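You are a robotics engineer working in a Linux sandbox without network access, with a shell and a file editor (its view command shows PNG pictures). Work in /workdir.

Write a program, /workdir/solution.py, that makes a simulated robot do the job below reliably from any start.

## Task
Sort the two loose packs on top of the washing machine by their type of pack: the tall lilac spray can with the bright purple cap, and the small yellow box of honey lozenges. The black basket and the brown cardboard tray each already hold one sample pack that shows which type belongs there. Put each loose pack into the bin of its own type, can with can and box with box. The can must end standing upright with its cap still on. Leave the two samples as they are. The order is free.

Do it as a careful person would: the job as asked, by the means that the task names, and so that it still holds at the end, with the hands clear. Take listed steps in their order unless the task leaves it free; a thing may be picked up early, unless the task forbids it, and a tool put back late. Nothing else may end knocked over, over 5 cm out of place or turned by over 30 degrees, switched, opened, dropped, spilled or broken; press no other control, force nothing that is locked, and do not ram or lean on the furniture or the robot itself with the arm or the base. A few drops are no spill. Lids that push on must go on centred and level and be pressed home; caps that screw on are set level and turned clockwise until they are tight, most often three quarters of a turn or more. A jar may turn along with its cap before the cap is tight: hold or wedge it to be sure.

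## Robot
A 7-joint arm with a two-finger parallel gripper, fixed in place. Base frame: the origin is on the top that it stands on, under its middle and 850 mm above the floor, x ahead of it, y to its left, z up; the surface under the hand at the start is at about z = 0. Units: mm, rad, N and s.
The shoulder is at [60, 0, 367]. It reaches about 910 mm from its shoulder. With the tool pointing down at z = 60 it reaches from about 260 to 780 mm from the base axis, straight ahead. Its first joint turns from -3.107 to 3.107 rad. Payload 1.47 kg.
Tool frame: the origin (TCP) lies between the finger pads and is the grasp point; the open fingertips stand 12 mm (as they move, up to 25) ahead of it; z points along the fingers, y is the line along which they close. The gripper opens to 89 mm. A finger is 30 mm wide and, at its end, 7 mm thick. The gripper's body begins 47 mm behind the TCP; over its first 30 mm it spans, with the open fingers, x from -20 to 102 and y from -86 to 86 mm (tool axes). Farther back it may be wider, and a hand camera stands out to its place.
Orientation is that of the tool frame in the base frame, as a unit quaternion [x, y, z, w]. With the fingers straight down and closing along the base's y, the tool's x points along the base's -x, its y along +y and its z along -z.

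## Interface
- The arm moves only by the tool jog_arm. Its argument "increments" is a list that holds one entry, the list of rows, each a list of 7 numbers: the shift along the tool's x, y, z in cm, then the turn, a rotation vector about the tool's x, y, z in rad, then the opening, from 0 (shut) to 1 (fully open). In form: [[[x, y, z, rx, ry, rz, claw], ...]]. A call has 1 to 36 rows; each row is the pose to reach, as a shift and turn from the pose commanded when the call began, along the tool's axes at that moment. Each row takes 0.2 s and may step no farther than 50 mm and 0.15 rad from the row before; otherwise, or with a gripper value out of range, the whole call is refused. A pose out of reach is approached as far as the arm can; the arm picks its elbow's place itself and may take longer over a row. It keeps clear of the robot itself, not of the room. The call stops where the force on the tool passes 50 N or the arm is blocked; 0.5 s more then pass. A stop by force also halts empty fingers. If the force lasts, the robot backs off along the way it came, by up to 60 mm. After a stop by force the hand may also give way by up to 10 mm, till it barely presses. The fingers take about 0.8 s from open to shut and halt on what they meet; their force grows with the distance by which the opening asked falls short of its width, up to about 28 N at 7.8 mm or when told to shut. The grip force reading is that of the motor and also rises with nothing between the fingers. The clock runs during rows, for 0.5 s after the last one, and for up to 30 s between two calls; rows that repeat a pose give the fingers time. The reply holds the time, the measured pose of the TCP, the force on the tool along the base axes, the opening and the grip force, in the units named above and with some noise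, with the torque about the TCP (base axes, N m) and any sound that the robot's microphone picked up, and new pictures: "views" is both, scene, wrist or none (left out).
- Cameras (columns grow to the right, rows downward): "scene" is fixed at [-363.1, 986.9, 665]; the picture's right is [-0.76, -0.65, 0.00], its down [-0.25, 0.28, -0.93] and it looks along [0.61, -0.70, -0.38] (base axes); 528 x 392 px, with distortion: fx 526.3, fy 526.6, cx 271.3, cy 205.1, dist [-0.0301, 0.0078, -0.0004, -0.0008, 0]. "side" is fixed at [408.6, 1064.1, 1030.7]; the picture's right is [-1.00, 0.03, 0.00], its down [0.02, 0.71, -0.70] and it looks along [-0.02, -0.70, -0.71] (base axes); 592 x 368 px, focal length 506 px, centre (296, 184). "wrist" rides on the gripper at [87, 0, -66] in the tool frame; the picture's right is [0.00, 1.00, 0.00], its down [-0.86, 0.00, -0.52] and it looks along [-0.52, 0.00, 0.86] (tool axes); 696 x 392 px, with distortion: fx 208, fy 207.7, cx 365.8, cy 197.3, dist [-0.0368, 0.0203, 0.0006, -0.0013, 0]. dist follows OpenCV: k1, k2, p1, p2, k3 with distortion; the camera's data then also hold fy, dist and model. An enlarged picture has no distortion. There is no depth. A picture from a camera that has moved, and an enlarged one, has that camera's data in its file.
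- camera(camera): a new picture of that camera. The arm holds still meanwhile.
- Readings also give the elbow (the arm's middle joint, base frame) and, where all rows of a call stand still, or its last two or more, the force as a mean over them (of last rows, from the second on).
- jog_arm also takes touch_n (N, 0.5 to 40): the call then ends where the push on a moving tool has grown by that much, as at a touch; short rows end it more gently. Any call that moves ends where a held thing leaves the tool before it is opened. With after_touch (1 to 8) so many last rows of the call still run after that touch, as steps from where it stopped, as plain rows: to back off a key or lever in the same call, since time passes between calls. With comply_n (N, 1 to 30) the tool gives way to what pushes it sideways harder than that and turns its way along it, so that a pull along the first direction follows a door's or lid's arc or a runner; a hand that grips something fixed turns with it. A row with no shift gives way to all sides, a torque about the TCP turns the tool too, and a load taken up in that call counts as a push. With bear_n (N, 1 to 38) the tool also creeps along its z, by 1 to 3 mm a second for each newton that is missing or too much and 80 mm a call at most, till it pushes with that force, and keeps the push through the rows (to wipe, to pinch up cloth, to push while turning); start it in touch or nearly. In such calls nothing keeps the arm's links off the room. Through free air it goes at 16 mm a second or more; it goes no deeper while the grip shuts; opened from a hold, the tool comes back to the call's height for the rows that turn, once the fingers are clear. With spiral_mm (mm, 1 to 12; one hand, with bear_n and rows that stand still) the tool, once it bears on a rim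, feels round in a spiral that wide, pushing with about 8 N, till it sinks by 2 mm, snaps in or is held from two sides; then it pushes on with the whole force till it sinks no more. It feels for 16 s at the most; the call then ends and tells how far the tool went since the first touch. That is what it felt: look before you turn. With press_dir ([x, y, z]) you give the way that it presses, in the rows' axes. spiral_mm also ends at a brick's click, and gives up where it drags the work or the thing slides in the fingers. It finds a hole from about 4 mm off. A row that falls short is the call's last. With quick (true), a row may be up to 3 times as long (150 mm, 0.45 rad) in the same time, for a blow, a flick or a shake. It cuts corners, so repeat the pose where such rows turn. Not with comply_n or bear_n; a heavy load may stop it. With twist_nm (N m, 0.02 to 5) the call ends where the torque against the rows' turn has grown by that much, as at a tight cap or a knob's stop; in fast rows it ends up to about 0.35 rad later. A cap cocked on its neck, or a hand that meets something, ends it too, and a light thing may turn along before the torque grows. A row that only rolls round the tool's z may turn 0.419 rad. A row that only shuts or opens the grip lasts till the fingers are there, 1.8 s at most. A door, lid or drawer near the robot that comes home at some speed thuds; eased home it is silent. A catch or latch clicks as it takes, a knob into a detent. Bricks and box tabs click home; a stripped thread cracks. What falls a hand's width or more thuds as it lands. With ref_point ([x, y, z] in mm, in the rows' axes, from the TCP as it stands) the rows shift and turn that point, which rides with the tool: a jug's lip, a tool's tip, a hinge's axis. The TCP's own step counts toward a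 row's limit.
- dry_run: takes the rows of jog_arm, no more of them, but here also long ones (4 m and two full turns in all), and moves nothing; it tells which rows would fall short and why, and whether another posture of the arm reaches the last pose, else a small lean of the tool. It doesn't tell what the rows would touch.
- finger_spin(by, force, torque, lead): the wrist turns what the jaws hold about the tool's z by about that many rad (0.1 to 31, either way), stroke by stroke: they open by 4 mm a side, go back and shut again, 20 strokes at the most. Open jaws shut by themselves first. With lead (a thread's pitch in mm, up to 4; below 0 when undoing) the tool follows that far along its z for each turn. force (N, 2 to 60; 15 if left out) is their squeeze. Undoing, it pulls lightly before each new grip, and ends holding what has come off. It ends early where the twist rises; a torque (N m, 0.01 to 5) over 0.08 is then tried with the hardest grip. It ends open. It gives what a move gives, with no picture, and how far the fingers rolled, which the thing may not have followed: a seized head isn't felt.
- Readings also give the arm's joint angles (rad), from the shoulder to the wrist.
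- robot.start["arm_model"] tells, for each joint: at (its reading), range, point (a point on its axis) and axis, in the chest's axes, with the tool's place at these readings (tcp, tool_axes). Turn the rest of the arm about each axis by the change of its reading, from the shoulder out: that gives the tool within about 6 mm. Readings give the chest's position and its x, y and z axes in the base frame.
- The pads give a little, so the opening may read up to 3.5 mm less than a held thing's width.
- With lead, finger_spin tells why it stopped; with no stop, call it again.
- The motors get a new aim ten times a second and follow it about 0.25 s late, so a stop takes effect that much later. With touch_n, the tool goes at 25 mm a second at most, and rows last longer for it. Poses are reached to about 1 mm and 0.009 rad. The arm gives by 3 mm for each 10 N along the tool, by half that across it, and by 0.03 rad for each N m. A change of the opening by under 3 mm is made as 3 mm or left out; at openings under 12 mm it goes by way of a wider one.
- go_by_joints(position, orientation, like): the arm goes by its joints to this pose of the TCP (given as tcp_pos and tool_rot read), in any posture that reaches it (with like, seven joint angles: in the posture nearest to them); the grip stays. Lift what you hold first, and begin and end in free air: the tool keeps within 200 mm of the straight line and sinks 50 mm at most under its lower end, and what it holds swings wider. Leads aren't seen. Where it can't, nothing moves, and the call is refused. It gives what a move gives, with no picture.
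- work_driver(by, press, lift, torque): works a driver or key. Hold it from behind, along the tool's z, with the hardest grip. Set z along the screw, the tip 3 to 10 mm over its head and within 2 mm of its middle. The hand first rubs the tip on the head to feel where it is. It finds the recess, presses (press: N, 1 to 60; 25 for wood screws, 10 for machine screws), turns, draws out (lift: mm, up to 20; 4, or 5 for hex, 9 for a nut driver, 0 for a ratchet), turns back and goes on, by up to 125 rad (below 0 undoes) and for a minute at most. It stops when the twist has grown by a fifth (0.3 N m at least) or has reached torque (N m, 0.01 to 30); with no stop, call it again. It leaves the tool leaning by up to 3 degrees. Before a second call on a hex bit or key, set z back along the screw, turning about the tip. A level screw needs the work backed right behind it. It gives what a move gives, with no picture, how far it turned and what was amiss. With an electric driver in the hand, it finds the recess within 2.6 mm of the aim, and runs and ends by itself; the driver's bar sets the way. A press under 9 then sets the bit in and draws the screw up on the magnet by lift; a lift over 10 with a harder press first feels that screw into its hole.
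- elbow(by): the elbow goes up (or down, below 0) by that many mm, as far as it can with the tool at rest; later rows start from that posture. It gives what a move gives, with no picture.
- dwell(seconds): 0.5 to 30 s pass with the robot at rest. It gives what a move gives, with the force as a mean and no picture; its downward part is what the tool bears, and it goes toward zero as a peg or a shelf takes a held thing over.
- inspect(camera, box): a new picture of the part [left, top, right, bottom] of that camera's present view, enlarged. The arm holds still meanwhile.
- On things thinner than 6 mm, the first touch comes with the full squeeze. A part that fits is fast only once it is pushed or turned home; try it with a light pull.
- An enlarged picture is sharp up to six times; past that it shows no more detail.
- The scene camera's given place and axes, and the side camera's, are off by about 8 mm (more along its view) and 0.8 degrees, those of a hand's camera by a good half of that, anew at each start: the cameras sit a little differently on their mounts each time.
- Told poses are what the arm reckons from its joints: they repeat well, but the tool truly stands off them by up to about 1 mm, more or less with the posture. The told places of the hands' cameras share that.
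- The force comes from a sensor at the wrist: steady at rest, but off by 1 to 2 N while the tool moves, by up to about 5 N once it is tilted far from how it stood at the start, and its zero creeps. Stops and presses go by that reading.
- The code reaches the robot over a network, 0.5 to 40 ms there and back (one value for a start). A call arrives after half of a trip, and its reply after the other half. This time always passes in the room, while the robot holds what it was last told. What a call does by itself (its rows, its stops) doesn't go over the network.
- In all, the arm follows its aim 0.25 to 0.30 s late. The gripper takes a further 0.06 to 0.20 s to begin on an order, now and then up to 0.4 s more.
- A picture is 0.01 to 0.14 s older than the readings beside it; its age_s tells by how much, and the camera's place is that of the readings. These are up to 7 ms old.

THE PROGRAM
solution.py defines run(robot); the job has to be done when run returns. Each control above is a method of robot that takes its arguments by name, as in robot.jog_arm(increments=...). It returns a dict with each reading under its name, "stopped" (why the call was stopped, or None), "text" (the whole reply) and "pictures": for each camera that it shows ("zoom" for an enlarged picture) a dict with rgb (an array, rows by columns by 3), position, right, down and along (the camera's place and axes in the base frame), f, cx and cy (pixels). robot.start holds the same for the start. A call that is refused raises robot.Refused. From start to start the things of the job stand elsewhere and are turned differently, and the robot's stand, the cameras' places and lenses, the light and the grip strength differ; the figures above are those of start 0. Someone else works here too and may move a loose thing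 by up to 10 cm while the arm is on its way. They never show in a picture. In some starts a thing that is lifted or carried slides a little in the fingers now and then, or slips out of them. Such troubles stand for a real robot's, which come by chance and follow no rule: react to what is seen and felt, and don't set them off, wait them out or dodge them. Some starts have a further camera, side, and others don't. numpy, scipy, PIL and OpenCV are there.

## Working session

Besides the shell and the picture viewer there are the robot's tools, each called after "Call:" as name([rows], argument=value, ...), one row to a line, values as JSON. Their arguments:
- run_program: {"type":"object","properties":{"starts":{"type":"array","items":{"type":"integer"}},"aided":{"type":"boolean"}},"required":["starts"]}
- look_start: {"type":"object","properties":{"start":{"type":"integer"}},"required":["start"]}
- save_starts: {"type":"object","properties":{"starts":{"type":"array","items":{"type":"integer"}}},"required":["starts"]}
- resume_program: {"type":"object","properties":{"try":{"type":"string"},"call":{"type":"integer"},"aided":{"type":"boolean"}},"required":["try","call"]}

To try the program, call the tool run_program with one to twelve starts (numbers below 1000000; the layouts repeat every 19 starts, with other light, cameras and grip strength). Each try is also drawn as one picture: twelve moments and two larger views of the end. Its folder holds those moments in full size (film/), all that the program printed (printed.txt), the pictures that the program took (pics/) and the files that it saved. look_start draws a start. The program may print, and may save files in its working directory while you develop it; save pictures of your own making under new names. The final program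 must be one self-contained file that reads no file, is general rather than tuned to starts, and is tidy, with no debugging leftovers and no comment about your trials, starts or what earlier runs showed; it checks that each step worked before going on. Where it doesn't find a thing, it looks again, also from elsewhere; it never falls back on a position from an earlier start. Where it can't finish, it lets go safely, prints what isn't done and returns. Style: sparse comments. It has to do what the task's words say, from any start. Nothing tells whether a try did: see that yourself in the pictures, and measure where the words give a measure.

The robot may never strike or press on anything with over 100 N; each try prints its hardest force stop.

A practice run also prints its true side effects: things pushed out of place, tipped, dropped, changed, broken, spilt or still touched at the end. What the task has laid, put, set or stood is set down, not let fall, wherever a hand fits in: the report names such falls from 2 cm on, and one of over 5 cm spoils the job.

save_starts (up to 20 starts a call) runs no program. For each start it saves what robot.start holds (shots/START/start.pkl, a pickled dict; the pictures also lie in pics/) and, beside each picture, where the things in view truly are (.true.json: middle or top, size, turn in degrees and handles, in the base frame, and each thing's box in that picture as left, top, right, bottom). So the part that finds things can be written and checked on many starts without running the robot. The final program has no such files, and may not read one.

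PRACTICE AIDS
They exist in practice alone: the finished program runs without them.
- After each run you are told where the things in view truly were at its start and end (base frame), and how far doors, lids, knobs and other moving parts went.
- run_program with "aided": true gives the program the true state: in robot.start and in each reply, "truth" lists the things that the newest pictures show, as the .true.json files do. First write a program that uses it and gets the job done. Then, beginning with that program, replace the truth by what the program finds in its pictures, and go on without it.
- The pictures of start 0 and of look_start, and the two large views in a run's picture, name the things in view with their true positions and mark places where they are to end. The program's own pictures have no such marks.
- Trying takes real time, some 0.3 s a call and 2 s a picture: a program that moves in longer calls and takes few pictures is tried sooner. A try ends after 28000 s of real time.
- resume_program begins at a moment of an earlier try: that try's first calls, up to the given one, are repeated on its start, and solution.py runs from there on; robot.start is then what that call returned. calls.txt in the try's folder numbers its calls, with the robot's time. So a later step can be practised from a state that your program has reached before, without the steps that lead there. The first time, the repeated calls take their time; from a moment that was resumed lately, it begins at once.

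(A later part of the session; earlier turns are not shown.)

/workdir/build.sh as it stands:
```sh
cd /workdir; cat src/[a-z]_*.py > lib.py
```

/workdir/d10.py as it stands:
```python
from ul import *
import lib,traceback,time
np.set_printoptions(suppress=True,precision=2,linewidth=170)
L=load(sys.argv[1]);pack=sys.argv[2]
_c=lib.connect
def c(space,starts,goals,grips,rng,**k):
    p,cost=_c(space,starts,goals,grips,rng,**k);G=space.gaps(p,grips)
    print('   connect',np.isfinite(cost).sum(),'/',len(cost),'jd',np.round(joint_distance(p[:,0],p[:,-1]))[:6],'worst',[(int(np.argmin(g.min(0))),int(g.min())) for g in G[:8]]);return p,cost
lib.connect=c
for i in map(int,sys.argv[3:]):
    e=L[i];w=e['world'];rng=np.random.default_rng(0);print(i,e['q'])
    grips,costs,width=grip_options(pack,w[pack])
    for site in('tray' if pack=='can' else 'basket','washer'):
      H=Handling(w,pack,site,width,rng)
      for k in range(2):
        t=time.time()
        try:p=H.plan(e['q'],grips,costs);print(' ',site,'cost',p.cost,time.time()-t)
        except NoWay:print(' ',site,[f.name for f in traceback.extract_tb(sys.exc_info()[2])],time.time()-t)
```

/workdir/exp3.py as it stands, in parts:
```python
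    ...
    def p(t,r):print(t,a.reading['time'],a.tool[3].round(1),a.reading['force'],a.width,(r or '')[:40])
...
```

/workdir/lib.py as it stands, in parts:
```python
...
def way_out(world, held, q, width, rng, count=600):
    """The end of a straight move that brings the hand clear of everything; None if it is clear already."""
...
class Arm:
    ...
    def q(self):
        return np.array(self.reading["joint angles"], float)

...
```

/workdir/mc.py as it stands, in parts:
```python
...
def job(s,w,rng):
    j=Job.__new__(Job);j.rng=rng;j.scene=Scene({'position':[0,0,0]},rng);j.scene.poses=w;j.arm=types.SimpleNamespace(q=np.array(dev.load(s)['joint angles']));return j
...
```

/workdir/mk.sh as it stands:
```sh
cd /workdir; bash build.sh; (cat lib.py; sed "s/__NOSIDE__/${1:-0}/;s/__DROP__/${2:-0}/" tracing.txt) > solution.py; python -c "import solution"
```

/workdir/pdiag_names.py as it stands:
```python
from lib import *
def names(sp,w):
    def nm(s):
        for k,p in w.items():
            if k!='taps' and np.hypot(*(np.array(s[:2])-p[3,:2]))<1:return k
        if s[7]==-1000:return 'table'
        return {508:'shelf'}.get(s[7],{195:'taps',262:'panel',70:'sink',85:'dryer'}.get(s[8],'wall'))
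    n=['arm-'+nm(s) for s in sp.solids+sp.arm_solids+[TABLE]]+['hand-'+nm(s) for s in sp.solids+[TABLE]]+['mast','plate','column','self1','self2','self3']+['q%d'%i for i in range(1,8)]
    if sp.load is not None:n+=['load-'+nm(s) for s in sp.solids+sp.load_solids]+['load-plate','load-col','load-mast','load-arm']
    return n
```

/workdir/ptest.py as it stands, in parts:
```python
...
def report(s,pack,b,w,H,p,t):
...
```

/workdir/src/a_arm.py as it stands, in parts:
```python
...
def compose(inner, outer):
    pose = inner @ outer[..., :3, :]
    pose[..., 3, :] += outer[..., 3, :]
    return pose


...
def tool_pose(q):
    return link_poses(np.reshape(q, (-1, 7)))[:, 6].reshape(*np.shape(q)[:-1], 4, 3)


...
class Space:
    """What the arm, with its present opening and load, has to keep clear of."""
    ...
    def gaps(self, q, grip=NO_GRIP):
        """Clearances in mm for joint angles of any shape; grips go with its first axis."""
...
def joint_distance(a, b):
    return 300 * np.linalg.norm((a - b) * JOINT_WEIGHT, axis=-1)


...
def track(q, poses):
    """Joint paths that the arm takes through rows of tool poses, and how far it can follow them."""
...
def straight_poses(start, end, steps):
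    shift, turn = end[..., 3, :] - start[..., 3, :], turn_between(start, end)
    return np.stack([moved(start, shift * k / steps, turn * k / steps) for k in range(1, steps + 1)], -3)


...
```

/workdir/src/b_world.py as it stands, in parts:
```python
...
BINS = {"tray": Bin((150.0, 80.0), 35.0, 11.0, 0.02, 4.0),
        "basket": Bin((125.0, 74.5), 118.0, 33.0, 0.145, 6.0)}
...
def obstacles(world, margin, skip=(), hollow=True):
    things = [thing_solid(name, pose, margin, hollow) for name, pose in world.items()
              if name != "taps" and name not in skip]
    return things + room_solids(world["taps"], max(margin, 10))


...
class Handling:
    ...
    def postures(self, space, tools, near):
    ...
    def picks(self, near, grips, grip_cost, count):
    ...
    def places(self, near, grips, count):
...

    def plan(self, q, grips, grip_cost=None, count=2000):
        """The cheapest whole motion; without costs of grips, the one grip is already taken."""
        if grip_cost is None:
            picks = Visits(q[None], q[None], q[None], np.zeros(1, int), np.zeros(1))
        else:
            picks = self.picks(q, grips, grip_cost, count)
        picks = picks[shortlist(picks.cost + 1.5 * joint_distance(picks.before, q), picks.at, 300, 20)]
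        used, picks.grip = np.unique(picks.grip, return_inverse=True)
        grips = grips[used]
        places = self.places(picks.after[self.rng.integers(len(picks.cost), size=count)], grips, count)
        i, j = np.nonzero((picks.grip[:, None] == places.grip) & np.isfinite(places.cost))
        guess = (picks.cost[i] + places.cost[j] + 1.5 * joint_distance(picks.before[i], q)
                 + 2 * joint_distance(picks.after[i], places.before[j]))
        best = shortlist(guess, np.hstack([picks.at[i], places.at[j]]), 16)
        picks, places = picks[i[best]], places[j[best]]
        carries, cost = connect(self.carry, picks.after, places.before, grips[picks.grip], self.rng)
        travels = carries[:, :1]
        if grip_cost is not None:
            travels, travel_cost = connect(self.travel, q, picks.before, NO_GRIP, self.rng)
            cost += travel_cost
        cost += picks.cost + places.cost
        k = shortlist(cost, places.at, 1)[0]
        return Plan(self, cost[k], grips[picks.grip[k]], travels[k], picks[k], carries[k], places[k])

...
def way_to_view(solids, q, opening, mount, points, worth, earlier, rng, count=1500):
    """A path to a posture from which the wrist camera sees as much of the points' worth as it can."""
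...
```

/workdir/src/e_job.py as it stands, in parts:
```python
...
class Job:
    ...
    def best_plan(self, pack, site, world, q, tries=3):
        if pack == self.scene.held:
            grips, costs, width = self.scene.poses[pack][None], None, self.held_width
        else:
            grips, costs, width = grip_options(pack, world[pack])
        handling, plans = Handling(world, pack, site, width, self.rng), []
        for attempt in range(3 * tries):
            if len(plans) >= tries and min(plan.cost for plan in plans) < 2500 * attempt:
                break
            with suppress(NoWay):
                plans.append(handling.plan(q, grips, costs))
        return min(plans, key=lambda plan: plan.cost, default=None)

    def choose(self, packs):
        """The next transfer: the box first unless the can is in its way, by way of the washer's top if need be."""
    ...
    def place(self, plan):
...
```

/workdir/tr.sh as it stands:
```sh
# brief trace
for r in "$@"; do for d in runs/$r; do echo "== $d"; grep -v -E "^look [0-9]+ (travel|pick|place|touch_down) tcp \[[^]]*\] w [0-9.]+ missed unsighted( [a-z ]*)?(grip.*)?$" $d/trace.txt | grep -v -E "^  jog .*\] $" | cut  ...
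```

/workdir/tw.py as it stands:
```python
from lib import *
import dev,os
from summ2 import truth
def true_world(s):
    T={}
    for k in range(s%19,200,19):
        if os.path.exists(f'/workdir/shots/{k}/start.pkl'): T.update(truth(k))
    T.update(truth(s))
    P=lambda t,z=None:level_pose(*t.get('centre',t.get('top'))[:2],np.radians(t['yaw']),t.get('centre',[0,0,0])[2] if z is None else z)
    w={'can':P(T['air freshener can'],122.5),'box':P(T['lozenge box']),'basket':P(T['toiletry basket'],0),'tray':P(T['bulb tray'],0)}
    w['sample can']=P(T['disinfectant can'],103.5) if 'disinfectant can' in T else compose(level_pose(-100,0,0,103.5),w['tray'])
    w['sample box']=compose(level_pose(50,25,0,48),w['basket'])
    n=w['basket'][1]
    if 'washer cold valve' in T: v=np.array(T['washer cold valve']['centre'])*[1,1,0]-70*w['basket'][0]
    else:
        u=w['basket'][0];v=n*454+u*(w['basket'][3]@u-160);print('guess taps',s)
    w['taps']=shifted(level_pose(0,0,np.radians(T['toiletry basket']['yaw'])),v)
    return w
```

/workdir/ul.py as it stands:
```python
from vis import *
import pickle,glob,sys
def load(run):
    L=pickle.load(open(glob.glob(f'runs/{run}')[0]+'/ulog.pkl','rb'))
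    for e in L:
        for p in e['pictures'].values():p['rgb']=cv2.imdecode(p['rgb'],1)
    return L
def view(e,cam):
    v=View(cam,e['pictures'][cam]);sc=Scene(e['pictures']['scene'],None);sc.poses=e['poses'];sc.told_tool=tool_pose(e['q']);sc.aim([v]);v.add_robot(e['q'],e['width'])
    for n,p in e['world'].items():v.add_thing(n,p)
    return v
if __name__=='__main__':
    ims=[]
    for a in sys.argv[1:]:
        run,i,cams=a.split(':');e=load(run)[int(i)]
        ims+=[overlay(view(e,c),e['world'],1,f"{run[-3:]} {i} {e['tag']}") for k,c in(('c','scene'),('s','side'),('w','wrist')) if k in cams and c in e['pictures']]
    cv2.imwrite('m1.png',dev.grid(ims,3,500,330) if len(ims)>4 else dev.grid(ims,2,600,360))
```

```bash
cd /workdir; export OMP_NUM_THREADS=1 OPENBLAS_NUM_THREADS=1; python - <<'E'
def sub(p,*pairs):
    s=open(p).read()
    for a,b in pairs:
        assert s.count(a)==1,(p,a,s.count(a));s=s.replace(a,b)
    open(p,'w').write(s)
sub('src/b_world.py',
("def plan(self, q, grips, grip_cost=None, count=2000):","def plan(self, q, grips, grip_cost=None, inertia=1.5, count=2000):"),
("picks.cost + 1.5 * joint_distance(picks.before, q), picks.at","picks.cost + inertia * joint_distance(picks.before, q), picks.at"),
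("""(picks.cost[i] + places.cost[j] + 1.5 * joint_distance(picks.before[i], q)
                 + 2 * joint_distance(picks.after[i], places.before[j]))""",
"""picks.cost[i] + places.cost[j] + inertia * (joint_distance(picks.before[i], q)
                                                            + joint_distance(picks.after[i], places.before[j]))"""))
E
bash build.sh; sed -i 's/H.plan(e\[.q.\],grips,costs)/H.plan(e["q"],grips,costs,(6,20)[k])/; s/print(. .,site,.cost.,p.cost,time.time()-t)/print(" ",site,"cost",p.cost,p.pick.cost,p.place.cost,compose(p.grip,tool_pose(p.place.at))[2],p.place.at)/' d10.py; python d10.py 014_start49 can 24 28 | cut -c1-200
```

```text
24 [ 2.4  -1.61 -1.61  1.99 -0.51  1.05 -1.38]
   connect 16 / 16 jd [447. 450. 426. 529. 435. 529.] worst [(26, 24), (40, 26), (26, 24), (26, 22), (26, 26), (26, 22), (40, 36), (26, 23)]
   connect 1 / 16 jd [1064. 1064. 1058. 1097. 1058. 1114.] worst [(9, -57), (9, -94), (9, 2), (9, -100), (9, -54), (9, -60), (9, -83), (9, -90)]
  tray cost 5536.389959012951 1115.7894993638072 202.6318380066312 [ 0.01 -0.    1.  ] [ 1.43  1.37 -0.69  1.17 -0.7   1.45  2.24]
   connect 12 / 16 jd [415. 399. 482. 470. 415. 471.] worst [(26, 26), (26, 26), (0, 19), (40, 26), (40, 26), (40, 26), (40, 37), (0, 19)]
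   connect 0 / 16 jd [1065. 1093. 1055. 1076. 1088. 1076.] worst [(9, -61), (9, -95), (9, -58), (9, -58), (9, -58), (9, -87), (9, -66), (9, -56)]
  tray ['<module>', 'plan', 'shortlist'] 2.836153030395508
   connect 15 / 16 jd [503. 467. 563. 525. 479. 618.] worst [(40, 26), (26, 27), (8, 31), (26, 27), (42, -35), (26, 32), (8, 31), (40, 26)]
   connect 0 / 16 jd [1050. 1156. 1123. 1001. 1069. 1057.] worst [(9, -41), (9, -62), (9, -100), (9, -51), (9, -58), (9, -65), (9, -92), (9, -60)]
  washer ['<module>', 'plan', 'shortlist'] 3.055957078933716
   connect 14 / 16 jd [162. 180. 169. 261. 276. 299.] worst [(32, 6), (8, 7), (32, 5), (27, -34), (32, 6), (32, 6), (32, 6), (8, 7)]
   connect 6 / 16 jd [516. 341. 520. 274. 343. 343.] worst [(9, -41), (34, 11), (34, 12), (34, 9), (34, 11), (29, -13), (9, -32), (34, 11)]
  washer cost 16986.124473900192 5724.4258213245985 9599.843167572099 [ 0.42  0.91 -0.01] [ 2.61 -1.8  -1.83  2.24 -2.12  1.24  0.65]
28 [ 2.61 -1.34 -1.82  2.42 -1.68  0.83 -1.81]
   connect 13 / 16 jd [670. 701. 578. 796. 486. 405.] worst [(42, -19), (32, 14), (39, 35), (32, 10), (32, 10), (26, 27), (40, 36), (39, 33)]
   connect 7 / 16 jd [ 181.  231.  987.  482.  467. 1103.] worst [(9, 1), (9, 1), (9, -43), (9, 1), (9, 1), (9, -42), (9, -39), (9, -53)]
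  tray cost 6530.409325119509 2305.164676726161 824.044436434472 [ 0.01 -0.    1.  ] [ 2.48 -1.48 -2.01  1.87  0.83  0.52 -2.52]
   connect 16 / 16 jd [475. 674. 625. 644. 701. 647.] worst [(32, 12), (32, 10), (32, 10), (32, 10), (32, 10), (32, 16), (16, 15), (32, 6)]
   connect 15 / 16 jd [214. 193. 193. 224. 224. 222.] worst [(9, 1), (9, 1), (9, 1), (9, 1), (9, 1), (9, 1), (9, 1), (9, 1)]
  tray cost 7042.765056210411 2617.4070762917618 1198.0969496789694 [ 0.01 -0.    1.  ] [ 2.53 -1.48 -2.02  1.8   0.85  0.54 -2.5 ]
   connect 16 / 16 jd [553. 475. 604. 517. 590. 727.] worst [(32, 10), (26, 27), (38, 19), (26, 27), (26, 20), (26, 36), (26, 19), (8, 19)]
   connect 1 / 16 jd [ 220. 1107.  980. 1107. 1013.  962.] worst [(9, 1), (9, -41), (9, -41), (9, -43), (9, -35), (9, -46), (9, -40), (9, -41)]
  washer cost 8604.217841452237 4682.688602667793 1100.4274521209143 [0. 0. 1.] [ 2.83 -1.66 -1.88  1.43 -0.12  1.19  1.31]
   connect 16 / 16 jd [107. 100. 109. 131. 110. 104.] worst [(32, 9), (32, 10), (32, 17), (32, 9), (32, 10), (32, 11), (32, 9), (32, 9)]
   connect 15 / 16 jd [206. 233. 168. 206. 233. 254.] worst [(9, 1), (9, 1), (9, 1), (9, 1), (9, 1), (9, 1), (9, 1), (9, 1)]
  washer cost 8850.869048788856 5406.430911928372 679.867961655305 [0. 0. 1.] [ 2.56 -1.45 -2.01  1.96  0.05  0.94  1.15]
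```

```bash
cd /workdir; export OMP_NUM_THREADS=1 OPENBLAS_NUM_THREADS=1; python - <<'E'
def sub(p,*pairs):
    s=open(p).read()
    for a,b in pairs:
        assert s.count(a)==1,(p,a,s.count(a));s=s.replace(a,b)
    open(p,'w').write(s)
sub('src/b_world.py',
("def plan(self, q, grips, grip_cost=None, inertia=1.5, count=2000):","def plan(self, q, grips, grip_cost, inertia, count=2000):"),
('''"""The cheapest whole motion; without costs of grips, the one grip is already taken."""''',
'''"""The cheapest whole motion; inertia favours near postures. Without costs of grips, the pack is held."""'''),
("""        guess = picks.cost[i] + places.cost[j] + inertia * (joint_distance(picks.before[i], q)
                                                            + joint_distance(picks.after[i], places.before[j]))
""","""        length = joint_distance(picks.before[i], q) + joint_distance(picks.after[i], places.before[j])
        guess = picks.cost[i] + places.cost[j] + inertia * length
"""))
sub('src/e_job.py',("handling.plan(q, grips, costs)","handling.plan(q, grips, costs, 1.5 ** (attempt + 1))"))
sub('tracing.txt',("if k:_jog(a,poses[:k])","if k:_jog(a,poses[:k],**o)"),("_jog(a,poses[k:k+4]);","_jog(a,poses[k:k+4],**o);"))
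E
bash build.sh; cat > pt2.py <<'E'
from mc import *
from ptest import report
for s in map(int,sys.argv[1:]):
    w=true_world(s);rng=np.random.default_rng(s);j=job(s,w,rng);packs=['box','can']
    try:j.arm.q=way_to_view(obstacles(w,30,hollow=False),j.arm.q,89,np.array([[0,1,0],[-.855,0,-.519],[-.519,0,.855],[87,0,-66]]),np.array([p[3] for p in w.values()]),np.ones(7)*1500,[],rng)[0][-1]
    except NoWay:print('noview')
    for step in range(4):
        t=time.time();p=j.choose(packs)
        if not p:print(s,'FAIL',packs);break
        H=p.handling
        if H.site in BINS:w[H.pack]=report(s,H.pack,H.site,w,H,p,time.time()-t);packs.remove(H.pack)
        else:w[H.pack]=compose(p.grip,tool_pose(p.place.at));print(s,H.pack,'washer',p.cost)
        j.arm.q=p.place.after
        if not packs:break
E
(python pt2.py 0 1 3 4 5 6 7 8 9 > p1.txt 2>&1 &  python pt2.py 10 11 12 13 14 15 16 17 18 > p2.txt 2>&1; wait); cat p1.txt p2.txt | cut -c1-150
```

```text
0 box t8.5 cost 5152 (1304 2539) gaps tr 21 pk 16 ca 17 pl 9 len 354 879 sw 0.7 0.4 rest [-50.   2.  39.] yaw 44 pitch 82 z 61
0 can t8.1 cost 1561 (189 129) gaps tr 28 pk 33 ca 28 pl 27 len 632 171 sw 1.0 0.0 rest [ 24.  -1. 127.] yaw 82 pitch 10 z 153
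1 box t9.6 cost 4030 (490 2026) gaps tr 16 pk 30 ca 23 pl 11 len 924 486 sw 0.2 1.0 rest [-50.  -2.  39.] yaw -132 pitch 82 z 60
1 can t7.3 cost 1396 (164 151) gaps tr 35 pk 63 ca 39 pl 55 len 791 148 sw 0.3 0.1 rest [ 58.   2. 126.] yaw 97 pitch 10 z 153
3 box t8.8 cost 3916 (296 2208) gaps tr 25 pk 21 ca 16 pl 8 len 1043 262 sw 0.8 0.2 rest [-51.   1.  39.] yaw 44 pitch 82 z 60
3 can t8.2 cost 1448 (157 148) gaps tr 29 pk 36 ca 38 pl 52 len 723 247 sw 1.1 0.4 rest [ 52.  -3. 127.] yaw 85 pitch 10 z 153
4 box t8.8 cost 3637 (298 1828) gaps tr 30 pk 35 ca 26 pl 11 len 1192 318 sw 1.2 0.2 rest [-51.  -1.  39.] yaw -131 pitch 82 z 60
4 can t8.3 cost 1368 (353 236) gaps tr 26 pk 52 ca 37 pl 21 len 326 297 sw 0.1 0.2 rest [ 33.  -5. 126.] yaw -180 pitch 19 z 166
5 box t10.4 cost 3134 (501 2089) gaps tr 39 pk 26 ca 20 pl 8 len 207 314 sw 0.1 0.3 rest [-48.   1.  39.] yaw -38 pitch 90 z 66
5 can t8.4 cost 1268 (298 176) gaps tr 27 pk 41 ca 38 pl 29 len 583 190 sw 1.1 0.4 rest [ 64.   3. 126.] yaw -135 pitch 19 z 166
6 box t8.6 cost 4050 (435 2772) gaps tr 28 pk 30 ca 19 pl 10 len 312 499 sw 0.1 0.5 rest [-50.  -5.  39.] yaw -138 pitch 82 z 60
6 can t7.2 cost 1967 (250 149) gaps tr 23 pk 36 ca 38 pl 37 len 914 225 sw 1.1 0.4 rest [ 54.  -3. 126.] yaw 96 pitch 10 z 153
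7 box t8.6 cost 5001 (1067 2152) gaps tr 36 pk 29 ca 11 pl 8 len 393 1140 sw 0.3 0.8 rest [-49.   1.  39.] yaw 47 pitch 82 z 61
7 can t7.8 cost 1839 (448 314) gaps tr 22 pk 31 ca 31 pl 20 len 605 292 sw 0.3 0.1 rest [ 74.  -4. 127.] yaw 160 pitch 27 z 169
noview
8 can t55.5 cost 36298 (380 265) gaps tr 20 pk 36 ca 30 pl 20 len 1469 304 sw 1.6 0.2 rest [ 19.  -3. 127.] yaw -178 pitch 19 z 166
8 box t8.7 cost 3633 (689 1903) gaps tr 29 pk 35 ca 18 pl 11 len 588 358 sw 0.8 0.4 rest [-53.   0.  39.] yaw -132 pitch 82 z 66
9 box t8.4 cost 3749 (450 2111) gaps tr 37 pk 35 ca 23 pl 7 len 826 358 sw 1.1 0.7 rest [-49.   1.  39.] yaw 47 pitch 82 z 60
9 can t7.6 cost 1435 (328 197) gaps tr 33 pk 37 ca 28 pl 24 len 524 194 sw 0.8 0.0 rest [ 49.   5. 126.] yaw 157 pitch 19 z 166
10 box t10.7 cost 3979 (493 1997) gaps tr 35 pk 41 ca 16 pl 10 len 554 415 sw 1.1 0.3 rest [-50.  -3.  39.] yaw -43 pitch 82 z 66
10 can t8.0 cost 2052 (236 310) gaps tr 28 pk 27 ca 21 pl 28 len 1058 400 sw 0.2 0.2 rest [ 48.   4. 127.] yaw 149 pitch 10 z 153
11 box t33.3 cost 7560 (5403 1714) gaps tr 33 pk 10 ca 17 pl 11 len 170 211 sw 0.3 0.3 rest [-51.   0.  39.] yaw -134 pitch 90 z 73
11 can t8.0 cost 1208 (366 166) gaps tr 34 pk 21 ca 39 pl 46 len 510 166 sw 0.8 0.2 rest [ 30.  -1. 126.] yaw -140 pitch 19 z 166
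12 box t9.2 cost 3521 (670 2232) gaps tr 39 pk 34 ca 24 pl 10 len 368 248 sw 0.3 0.1 rest [-51.  -3.  39.] yaw -137 pitch 82 z 66
12 can t7.8 cost 1281 (330 182) gaps tr 37 pk 43 ca 39 pl 23 len 351 196 sw 0.6 0.2 rest [ 43.  -0. 126.] yaw -166 pitch 19 z 166
13 box t9.3 cost 4810 (748 2616) gaps tr 21 pk 16 ca 17 pl 7 len 1002 370 sw 1.7 0.0 rest [-51.   0.  39.] yaw 45 pitch 82 z 61
13 can t8.1 cost 1834 (369 162) gaps tr 29 pk 39 ca 29 pl 24 len 620 362 sw 0.9 0.5 rest [ 39.   0. 127.] yaw 154 pitch 19 z 166
guess taps 14
14 box t10.3 cost 2636 (256 1810) gaps tr 26 pk 30 ca 34 pl 8 len 301 269 sw 0.5 0.2 rest [-51.  -2.  39.] yaw -42 pitch 82 z 60
14 can t8.6 cost 1244 (303 221) gaps tr 35 pk 33 ca 39 pl 42 len 463 117 sw 1.0 0.1 rest [ 31.   6. 126.] yaw -145 pitch 19 z 166
15 box t9.1 cost 3449 (678 2014) gaps tr 33 pk 17 ca 21 pl 8 len 407 334 sw 0.0 0.1 rest [-47.  -1.  39.] yaw -36 pitch 90 z 66
15 can t8.1 cost 1239 (339 196) gaps tr 26 pk 22 ca 31 pl 37 len 575 109 sw 1.1 0.2 rest [ 41.  -2. 126.] yaw -143 pitch 19 z 166
16 can t30.2 cost 1384 (491 240) gaps tr 39 pk 29 ca 24 pl 33 len 461 191 sw 0.1 0.0 rest [ 64.  -1. 126.] yaw -165 pitch 27 z 169
16 box t8.7 cost 5148 (2582 1652) gaps tr 36 pk 5 ca 21 pl 10 len 586 309 sw 0.8 0.5 rest [-50.  -2.  39.] yaw -43 pitch 82 z 67
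17 box t8.2 cost 4240 (620 2180) gaps tr 42 pk 35 ca 12 pl 7 len 397 824 sw 0.8 1.1 rest [-50.  -1.  39.] yaw 46 pitch 82 z 60
17 can t6.8 cost 1556 (345 175) gaps tr 31 pk 25 ca 25 pl 25 len 582 289 sw 0.3 0.3 rest [ 23.   3. 126.] yaw 160 pitch 19 z 166
18 box t10.0 cost 3275 (337 2281) gaps tr 51 pk 35 ca 36 pl 9 len 314 343 sw 0.0 0.1 rest [-49.  -5.  39.] yaw -39 pitch 82 z 60
18 can t7.2 cost 2337 (406 281) gaps tr 37 pk 38 ca 16 pl 25 len 1038 366 sw 0.4 0.6 rest [ 66.  -2. 127.] yaw 142 pitch 10 z 153
```

```bash
cd /workdir; export OMP_NUM_THREADS=1 OPENBLAS_NUM_THREADS=1; cat > d12.py <<'E'
from mc import *
from pdiag_names import names
M=np.array([[0,1,0],[-.855,0,-.519],[-.519,0,.855],[87,0,-66]])
for s in range(37):
    if s%19==2 or not os.path.exists(f'shots/{s}/start.pkl'):continue
    w=true_world(s);rng=np.random.default_rng(s);q=np.array(dev.load(s)['joint angles'])
    sp=Space(obstacles(w,10,hollow=False),88.8);g=sp.gaps(q[None])[0];n=names(sp,w)
    if g.min()>25:continue
    o=''
    for _ in range(2):
        T=way_out(w,None,q,89,rng)
        if T is not None:
            o+=' out%s'%(T[3]-tool_pose(q)[3]).round();q=track(q[None],straight_poses(tool_pose(q),T,10)[None])[0][0,-1];o+=' g%.0f'%sp.gaps(q[None]).min()
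    for k in range(3):
        try:way_to_view(obstacles(w,30,hollow=False),q,89,M,np.array([p[3] for p in w.values()]),np.ones(7)*1500,[],rng);o+=' ok'
        except NoWay:o+=' noview'
    print(s,q,[(n[i],int(g[i])) for i in np.argsort(g)[:3] if g[i]<25],o)
E
python d12.py
```

```text
3 [ 1.05 -0.61 -0.47  2.74 -0.32  0.98 -2.3 ] [('arm-shelf', -5)]  out[-15. 126.  12.] g34 ok ok ok
6 [ 1.13 -0.32 -0.26  2.46 -0.1   0.99 -2.2 ] [('arm-shelf', 3)]  out[-43. 108.  53.] g33 ok ok ok
8 [-0.8  -0.2   0.11  2.72  0.04  0.63  2.42] [('mast', -23), ('arm-shelf', -8), ('hand-sample can', -7)]  out[  7. -73.  -2.] g-8 out[ -10. -151.  -32.] g25 ok ok ok
9 [-1.18 -0.42 -0.05  2.64 -0.03  0.91  1.93] [('mast', 0), ('arm-shelf', 1), ('hand-can', 15)]  out[-53. -73. -22.] g43 ok ok ok
10 [-1.52 -0.63  0.79  2.24  0.44  1.39  2.22] [('arm-shelf', -3), ('mast', 1)]  out[  19. -132.  102.] g26 ok ok ok
12 [ 0.8  -0.9  -0.4   2.77 -0.33  1.25 -2.49] [('arm-shelf', -10)]  out[-31.  57.   6.] g31 ok ok ok
guess taps 14
16 [ 0.98 -0.71 -0.3   2.56 -0.2   1.28 -2.33] [('arm-shelf', -12), ('hand-shelf', 17)]  out[-64.  99.   2.] g52 ok ok ok
17 [-0.86 -0.17  0.12  2.68  0.03  0.62  2.37] [('arm-shelf', -9)]  out[ -1.   4. -35.] g26 ok ok ok
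18 [-0.45 -0.03  0.05  2.23  0.    0.95  2.75] [('arm-shelf', 11)]  ok ok ok
19 [-0.86 -0.42  0.61  2.88  0.4   0.65  2.52] [('arm-shelf', -8), ('mast', 0), ('q4', 20)]  out[ 30.  33. -45.] g20 ok ok ok
22 [-1.21 -1.24  0.89  2.35  0.85  1.77  2.53] [('arm-shelf', -13), ('hand-shelf', -8), ('mast', 7)]  out[45. 92. 15.] g7 ok ok ok
26 [-0.8  -0.32  0.68  2.78  0.34  0.63  2.72] [('arm-shelf', -8), ('mast', 1), ('q4', 20)]  out[ 76.  81. -41.] g26 ok ok ok
27 [-1.21 -0.41 -0.11  2.5  -0.05  1.05  1.85] [('mast', 0), ('arm-shelf', 3)]  out[-77. -99.  21.] g39 ok ok ok
28 [-0.59 -0.46  0.26  2.89  0.17  0.71  2.65] [('mast', -20), ('arm-shelf', -8), ('hand-sample can', -2)]  out[ -2. -74. -25.] g9 noview ok ok
29 [ 0.97 -0.35 -1.06  2.7  -0.5   0.68 -2.8 ] [('arm-shelf', -9), ('q4', 20)]  out[ 82. -94. -39.] g30 ok ok ok
32 [-1.11 -0.57  0.69  2.92  0.53  0.76  2.24] [('mast', -20), ('arm-shelf', -8), ('q4', 21)]  out[-26. -67. -35.] g16 ok ok ok
guess taps 33
34 [-0.41 -0.35  0.5   2.9   0.31  0.57  2.95] [('mast', -17), ('arm-shelf', -8), ('q4', 18)]  out[ 21.  20. -56.] g6 ok ok ok
36 [-1.3  -0.17  0.43  2.66  0.12  0.64  2.18] [('arm-shelf', -8), ('mast', -6), ('q4', 20)]  out[ -18. -160.  -31.] g23 ok ok ok
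```

```bash
cd /workdir; bash mk.sh 0 1
```

```text
(no output)
```

Call:
run_program(starts=[51,53,54], aided=true)

```text
start 51: the program ran to its end; ended at 335 s after 209 calls; force stops 0; side effects: none; picture: runs/016_start51/film.png
truly, at the start (base frame, mm): lozenge box middle [91.0, -300.0, 35.0], turned 12.0 degrees; air freshener can middle [45.0, -207.0, 106.0], turned 86.0 degrees; bulb tray top [356.0, -40.0, 3.0], turned -90.0 degrees; air freshener can cap middle [45.0, -207.0, 220.0], turned 86.0 degrees; stain stick middle [320.0, -567.0, 580.0], turned -98.0 degrees; handkerchief middle [122.0, -671.0, 1.0], its own corners [[-13.0, -547.0, 1.0], [-29.0, -768.0, 1.0], [250.0, -789.0, 1.0], [266.0, -569.0, 1.0]], 100% lying open; stain powder tub middle [354.0, -470.0, 586.0], turned -88.0 degrees; toiletry basket middle [376.0, -340.0, 59.0], turned -90.0 degrees; stain powder tub middle [352.0, -346.0, 586.0], turned -91.0 degrees; face mask box middle [401.0, -390.0, 49.0], turned -90.0 degrees; stain stick cap middle [320.0, -567.0, 620.0], turned -98.0 degrees; stain powder tub cap middle [354.0, -470.0, 637.0], turned -88.0 degrees; spray starch can middle [329.0, -633.0, 624.0], turned -92.0 degrees; stain stick middle [414.0, -568.0, 580.0], turned -98.0 degrees; washer cold valve middle [454.0, -250.0, 170.0], turned to 90.0 degrees (shut 0.0, open 90.0); stain powder tub cap middle [352.0, -346.0, 637.0], turned -91.0 degrees
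truly, at the end (base frame, mm): lozenge box middle [375.0, -294.0, 39.0], turned 138.0 degrees; black basket top [376.0, -340.0, 3.0], turned -90.0 degrees; air freshener can middle [358.0, -82.0, 110.0], turned 57.0 degrees; toiletry basket middle [376.0, -340.0, 59.0], turned -90.0 degrees; face mask box middle [401.0, -390.0, 49.0], turned -90.0 degrees; washer cold valve middle [454.0, -250.0, 170.0], turned to 90.0 degrees (shut 0.0, open 90.0); stain powder tub middle [352.0, -346.0, 586.0], turned -91.0 degrees; stain powder tub middle [354.0, -470.0, 586.0], turned -88.0 degrees; stain stick middle [320.0, -567.0, 580.0], turned -98.0 degrees; air freshener can cap middle [358.0, -82.0, 224.0], turned 57.0 degrees; handkerchief middle [122.0, -671.0, 1.0], its own corners [[-13.0, -547.0, 1.0], [-29.0, -768.0, 1.0], [250.0, -789.0, 1.0], [266.0, -569.0, 1.0]], 100% lying open; wool wash bottle middle [334.0, -232.0, 623.0], turned -89.0 degrees; stain powder tub cap middle [352.0, -346.0, 637.0], turned -91.0 degrees; stain stick cap middle [320.0, -567.0, 620.0], turned -98.0 degrees; stain powder tub cap middle [354.0, -470.0, 637.0], turned -88.0 degrees; stain stick middle [414.0, -568.0, 580.0], turned -98.0 degrees
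truly, parts that move: washer cold valve turns from 0 (shut) to 90 (open) degrees: 90 at the start, 90 to 90 on the way, 90 at the end; washer hot valve turns from 0 (shut) to 90 (open) degrees: 90 at the start, 90 to 90 on the way, 90 at the end; washing machine program dial turns from 0 (shut) to 315 (open) degrees: 0 at the start, 0 to 0 on the way, 0 at the end; washing machine soap drawer slides from 0 (shut) to 200 (open) mm: 0 at the start, 0 to 0 on the way, 0 at the end; tumble dryer water tank slides from 0 (shut) to 200 (open) mm: 0 at the start, 0 to 0 on the way, 0 at the end
Looking again: injected drop
Looking again: injected drop
Looking again: stopped in row 1: the force on the tool changed by as much as was asked; the commanded pose now lies on the row's line, as far along as the tool got
The box is in its bin.
The can is in its bin.

start 53: the program ran to its end; ended at 626 s after 340 calls; force stops 0; side effects: none; picture: runs/016_start53/film.png
truly, at the start (base frame, mm): lozenge box middle [269.0, 307.0, 35.0], turned 98.0 degrees; black basket top [336.0, 173.0, 3.0], turned -135.0 degrees; air freshener can middle [365.0, 434.0, 106.0], turned 79.0 degrees; bulb tray top [534.0, 400.0, 3.0], turned -135.0 degrees; air freshener can cap middle [365.0, 434.0, 220.0], turned 79.0 degrees; toiletry basket middle [336.0, 173.0, 59.0], turned -135.0 degrees; face mask box middle [318.0, 120.0, 49.0], turned -135.0 degrees; disinfectant can cap middle [604.0, 470.0, 179.0], turned -135.0 degrees; wool wash bottle middle [531.0, 130.0, 623.0], turned -134.0 degrees; bulb tray middle [534.0, 400.0, 18.0], turned -135.0 degrees; washing machine program dial middle [248.0, 495.0, -73.0], turned to 0.0 degrees (shut 0.0, open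 315.0)
truly, at the end (base frame, mm): lozenge box middle [373.0, 208.0, 47.0], turned -58.0 degrees; black basket top [336.0, 173.0, 3.0], turned -135.0 degrees; air freshener can middle [526.0, 386.0, 110.0], turned 76.0 degrees; air freshener can cap middle [526.0, 386.0, 224.0], turned 76.0 degrees; wool wash bottle middle [531.0, 130.0, 623.0], turned -134.0 degrees; stain powder tub middle [464.0, 37.0, 586.0], turned -136.0 degrees; fabric softener bottle middle [614.0, 209.0, 653.0], turned -133.0 degrees; stain powder tub middle [377.0, -52.0, 586.0], turned -133.0 degrees; disinfectant can cap middle [605.0, 470.0, 179.0], turned -135.0 degrees; fabric softener bottle middle [714.0, 312.0, 653.0], turned -137.0 degrees; stain stick middle [285.0, -97.0, 580.0], turned -143.0 degrees; toiletry basket middle [336.0, 173.0, 59.0], turned -135.0 degrees
truly, parts that move: washing machine program dial turns from 0 (shut) to 315 (open) degrees: 0 at the start, 0 to 0 on the way, 0 at the end; washing machine soap drawer slides from 0 (shut) to 200 (open) mm: 0 at the start, 0 to 0 on the way, 0 at the end; tumble dryer water tank slides from 0 (shut) to 200 (open) mm: 0 at the start, 0 to 0 on the way, 0 at the end; washer cold valve turns from 0 (shut) to 90 (open) degrees: 90 at the start, 90 to 90 on the way, 90 at the end; washer hot valve turns from 0 (shut) to 90 (open) degrees: 90 at the start, 90 to 90 on the way, 90 at the end
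Looking again: injected drop
Looking again: the pack has slid in the fingers
Looking again: stopped in row 3: the held thing left the tool; the commanded pose is now the measured one
Looking again: stopped in row 9: the held thing left the tool; the commanded pose is now the measured one
The box is in its bin.
The can is in its bin.

start 54: the program ran to its end; ended at 270 s after 147 calls; force stops 0; side effects: none; picture: runs/016_start54/film.png
truly, at the start (base frame, mm): lozenge box middle [298.0, 262.0, 35.0], turned -133.0 degrees; black basket top [364.0, 145.0, 3.0], turned -135.0 degrees; air freshener can middle [335.0, 358.0, 106.0], turned -115.0 degrees; bulb tray top [562.0, 371.0, 3.0], turned -135.0 degrees; air freshener can cap middle [335.0, 358.0, 220.0], turned -115.0 degrees; toiletry basket middle [364.0, 145.0, 59.0], turned -135.0 degrees; face mask box middle [346.0, 92.0, 49.0], turned -135.0 degrees; bulb tray middle [562.0, 371.0, 18.0], turned -135.0 degrees; disinfectant can cap middle [633.0, 442.0, 179.0], turned -135.0 degrees; disinfectant can middle [633.0, 442.0, 87.0], turned -135.0 degrees; washing machine program dial middle [283.0, 459.0, -73.0], turned to 0.0 degrees (shut 0.0, open 315.0); washing machine power button middle [179.0, 344.0, -89.0], slid to -0.0 (shut 0.0, open 2.0); washer cold valve middle [639.0, -3.0, 170.0], turned to 90.0 degrees (shut 0.0, open 90.0); washing machine start button middle [105.0, 270.0, -89.0], slid to -0.0 (shut 0.0, open 2.0); washing machine soap drawer middle [476.0, 522.0, -80.0], slid to 0.0 (shut 0.0, open 200.0); washer hot valve middle [738.0, 96.0, 170.0], turned to 90.0 degrees (shut 0.0, open 90.0)
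truly, at the end (base frame, mm): lozenge box middle [397.0, 183.0, 39.0], turned -173.0 degrees; black basket top [365.0, 145.0, 3.0], turned -135.0 degrees; air freshener can middle [520.0, 330.0, 110.0], turned -122.0 degrees; bulb tray top [562.0, 371.0, 3.0], turned -135.0 degrees; wool wash bottle middle [567.0, 95.0, 623.0], turned -134.0 degrees; air freshener can cap middle [520.0, 330.0, 224.0], turned -122.0 degrees; stain powder tub middle [500.0, 2.0, 586.0], turned -136.0 degrees; fabric softener bottle middle [650.0, 174.0, 653.0], turned -133.0 degrees; stain powder tub middle [413.0, -87.0, 586.0], turned -133.0 degrees; fabric softener bottle middle [749.0, 277.0, 653.0], turned -137.0 degrees; stain stick middle [320.0, -132.0, 580.0], turned -143.0 degrees; disinfectant can cap middle [633.0, 442.0, 179.0], turned -135.0 degrees; stain stick cap middle [320.0, -132.0, 620.0], turned -143.0 degrees; washer cold valve middle [639.0, -3.0, 170.0], turned to 90.0 degrees (shut 0.0, open 90.0); toiletry basket middle [365.0, 145.0, 59.0], turned -135.0 degrees; face mask box middle [347.0, 92.0, 49.0], turned -135.0 degrees
truly, parts that move: washing machine program dial turns from 0 (shut) to 315 (open) degrees: 0 at the start, 0 to 0 on the way, 0 at the end; washing machine power button slides from 0 (shut) to 2 (open) mm: -0 at the start, -0 to -0 on the way, -0 at the end; washer cold valve turns from 0 (shut) to 90 (open) degrees: 90 at the start, 90 to 90 on the way, 90 at the end; washing machine start button slides from 0 (shut) to 2 (open) mm: -0 at the start, -0 to -0 on the way, -0 at the end; washing machine soap drawer slides from 0 (shut) to 200 (open) mm: 0 at the start, 0 to 0 on the way, 0 at the end; washer hot valve turns from 0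 (shut) to 90 (open) degrees: 90 at the start, 90 to 90 on the way, 90 at the end; tumble dryer water tank slides from 0 (shut) to 200 (open) mm: 0 at the start, 0 to 0 on the way, 0 at the end; tumble dryer program dial turns from 0 (shut) to 315 (open) degrees: 0 at the start, 0 to 0 on the way, 0 at the end
Looking again: injected drop
The box is in its bin.
The can is in its bin.
```

```bash
cd /workdir; W=150 bash tr.sh '016_*'
```

```text
== runs/016_start51
look 0 _i tcp [ 107. -465.  302.] w 88.8 missed unsighted taps 
look 1 survey tcp [ 123. -181.  449.] w 88.8 sample can6 taps7 missed unsighted 
plan box basket 11s cost 5472 (1006 2609)
!! injected drop ['place', 'travel', 'follow']
look 7 recover tcp [ 128. -276.  248.] w 20.0 +box missed unsighted 
plan box basket 9s cost 4557 (967 2357)
  jog t 173.9 [ 373.6 -293.5   69.7] aim [ 374.1 -292.5   56. ] w 23.5 8.6 f [0.2, 0.0, 0.6] stopped in row 16: the force on the tool changed by as mu
plan can tray 7s cost 1703 (352 173)
!! injected drop ['place', 'travel', 'follow']
look 22 recover tcp [ 223. -153.  239.] w 56.5 missed can unsighted grip [-39.4  -1.1  19.4] [ 0.95 -0.01 -0.32]
plan can tray 4s cost 345 (0 173)
  jog t 249.1 [ 226.4 -151.6  240.4] aim [ 355.9 -100.9  225.4] w 54.5 22.6 f [1.0, 0.1, 3.2] stopped in row 1: the force on the tool changed by as mu
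!! stopped in row 1: the force on the tool changed by as much as was asked; the commanded pose now lies on the row's line, as far along as the tool go
look 23 recover tcp [ 226. -152.  240.] w 54.5 can73 missed unsighted grip [-108.8    2.8   41.2] [ 0.95 -0.04 -0.31]
  jog t 252.9 [ 226.2 -151.7  240.4] aim [ 226.4 -151.6  168.8] w 54.5 22.9 f [0.3, -0.1, -0.3] stopped in row 2: the force on the tool changed by as 
look 24 set_down_here tcp [ 225. -152.  241.] w 82.0 can12 missed unsighted 
plan can tray 7s cost 1100 (476 188)
  jog t 319.8 [357.6 -85.  157.9] aim [357.2 -85.7 144.2] w 53.2 27.5 f [-0.2, 0.3, -3.2] stopped in row 16: the force on the tool changed by as much 
look 34 survey tcp [ 166. -400.  280.] w 81.5 missed unsighted 
== runs/016_start53
look 0 _i tcp [246. 316. 337.] w 88.8 missed unsighted taps 
look 1 survey tcp [297. 486. 240.] w 88.8 +taps missed unsighted 
plan box basket 9s cost 3730 (763 1839)
look 2 travel tcp [239. 423. 189.] w 49.9 missed taps unsighted 
look 3 travel tcp [269. 321. 160.] w 49.9 missed taps unsighted 
look 4 pick tcp [268. 315. 110.] w 49.9 missed taps unsighted 
look 5 pick tcp [271. 309.  67.] w 49.9 missed taps unsighted 
look 6 pick tcp [270. 307. 126.] w 23.7 missed taps unsighted grip [-3.9 -0.3 30.2] [ 0.15 -0.   -0.99]
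!! injected drop ['place', 'travel', 'follow']
look 7 recover tcp [320. 307. 235.] w 20.8 +box missed taps unsighted box 
look 8 survey tcp [247. 378. 356.] w 20.8 missed unsighted 
plan box basket 9s None
plan can tray 8s cost 1583 (528 134)
plan box basket 8s None
look 9 travel tcp [290. 405. 256.] w 88.8 missed taps unsighted 
look 13 pick tcp [360. 436. 253.] w 53.6 missed taps unsighted grip [-28.4  -0.1  10.7] [ 0.98 -0.   -0.18]
  jog t 208.1 [523.5 387.6 158.9] aim [523.8 387.  144.2] w 53.6 27.6 f [-0.9, -0.3, -2.4] stopped in row 16: the force on the tool changed by as much
plan box basket 9s None
plan box washer 10s cost 2294 (1165 233)
look 22 travel tcp [199. 311.  95.] w 69.1 missed taps unsighted grip [ 7.9  0.3 13.8] [ 0. -1.  0.]
look 23 place tcp [197. 310.  65.] w 69.1 missed taps unsighted grip [ 7.8 -0.1 14. ] [ 0. -1.  0.]
  jog t 290.1 [197.2 311.4  46.5] aim [197.6 311.1  31.8] w 69.1 9.3 f [-0.5, -0.2, -0.2] stopped in row 16: the force on the tool changed by as much 
look 24 touch_down tcp [197. 311.  47.] w 69.1 missed taps unsighted grip [ 7.5 -0.8 14.4] [ 0. -1.  0.]
plan box basket 10s cost 2456 (274 1094)
look 29 pick tcp [196. 295. 135.] w 23.7 box28 missed unsighted grip [-2.6 -0.6 60.9] [ 1.   -0.01  0.  ]
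!! the pack has slid in the fingers ['pick', 'check_unchanged']
look 30 recover tcp [196. 295. 135.] w 23.7 missed unsighted grip [-2.7 -0.7 61. ] [ 1.   -0.01  0.  ]
plan box basket 6s cost 848 (0 598)
  jog t 354.8 [227.7 294.3 164.9] aim [303.3 303.4 262.9] w 20.0 0.0 f [0.2, 0.0, -0.4] stopped in row 3: the held thing left the tool; the commande
!! stopped in row 3: the held thing left the tool; the commanded pose is now the measured one ['place', 'travel', 'follow']
look 31 recover tcp [227. 295. 165.] w 20.0 +box missed unsighted 
plan box basket 10s cost 1605 (256 1008)
  jog t 397.8 [265.2 311.3 205.4] aim [309.2 305.1 241.1] w 20.0 0.1 f [0.0, 0.2, -0.3] stopped in row 9: the held thing left the tool; the commande
!! stopped in row 9: the held thing left the tool; the commanded pose is now the measured one ['place', 'travel', 'follow']
look 36 recover tcp [265. 311. 205.] w 20.0 +box missed unsighted 
plan box basket 0s None
plan box washer 0s None
look 37 drag tcp [329. 325.  99.] w 0.0 missed taps unsighted 
  jog t 424.5 [328.8 325.1  48.8] aim [328.9 325.3  39. ] w 0.0 22.0 f [-0.4, 0.5, 0.5] stopped in row 28: the force on the tool changed by as much 
look 38 drag tcp [225. 390.  97.] w 0.0 box7 missed taps unsighted 
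plan box basket 8s None
plan box washer 9s cost 2626 (1256 128)
look 39 travel tcp [307. 464.  69.] w 88.8 missed taps unsighted 
  jog t 518.2 [259.6 365.5  46.4] aim [259.5 364.7  32.3] w 68.8 10.7 f [-0.4, -0.2, -0.2] stopped in row 17: the force on the tool changed by as much
look 48 place tcp [259. 372. 138.] w 81.3 missed taps unsighted 
plan box basket 10s cost 2189 (249 1030)
  jog t 597.4 [373.7 207.1  84.5] aim [373.1 207.5  70.7] w 23.7 12.6 f [-0.1, -0.1, -0.3] stopped in row 16: the force on the tool changed by as much
look 58 survey tcp [480. 317. 363.] w 34.7 missed unsighted box 
look 59 survey tcp [461. 437. 393.] w 34.7 missed unsighted 
look 60 survey tcp [318. 327. 466.] w 34.7 missed unsighted 
== runs/016_start54
look 0 _i tcp [347. 269. 240.] w 88.9 missed unsighted taps 
look 1 survey tcp [373. 461. 352.] w 88.9 +taps missed unsighted 
plan box basket 15s cost 8798 (3597 3682)
plan can tray 9s cost 728 (210 168)
plan box basket 11s cost 5876 (3209 1671)
!! injected drop ['place', 'travel', 'follow']
look 6 recover tcp [378. 361. 234.] w 54.1 can80 missed unsighted grip [-107.5    0.7   26.3] [ 0.99 -0.01 -0.17]
  jog t 102.6 [377.3 361.7 233.9] aim [377.7 361.3 162.2] w 54.1 23.4 f [-2.1, 0.3, 3.9] stopped in row 3: the force on the tool changed by as much a
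look 7 set_down_here tcp [377. 362. 234.] w 81.9 missed unsighted 
plan box basket 11s cost 5742 (2950 1777)
  jog t 184.9 [399.  181.7  70.1] aim [398.7 181.9  55. ] w 23.7 10.7 f [0.6, 0.1, -0.5] stopped in row 15: the force on the tool changed by as much 
plan can tray 9s cost 1761 (866 217)
  jog t 255.1 [520.8 322.2 173.4] aim [521.2 322.1 159.6] w 53.6 27.3 f [-2.6, 1.1, -0.8] stopped in row 16: the force on the tool changed by as much 
look 24 survey tcp [430. 224. 454.] w 81.9 missed unsighted 
```

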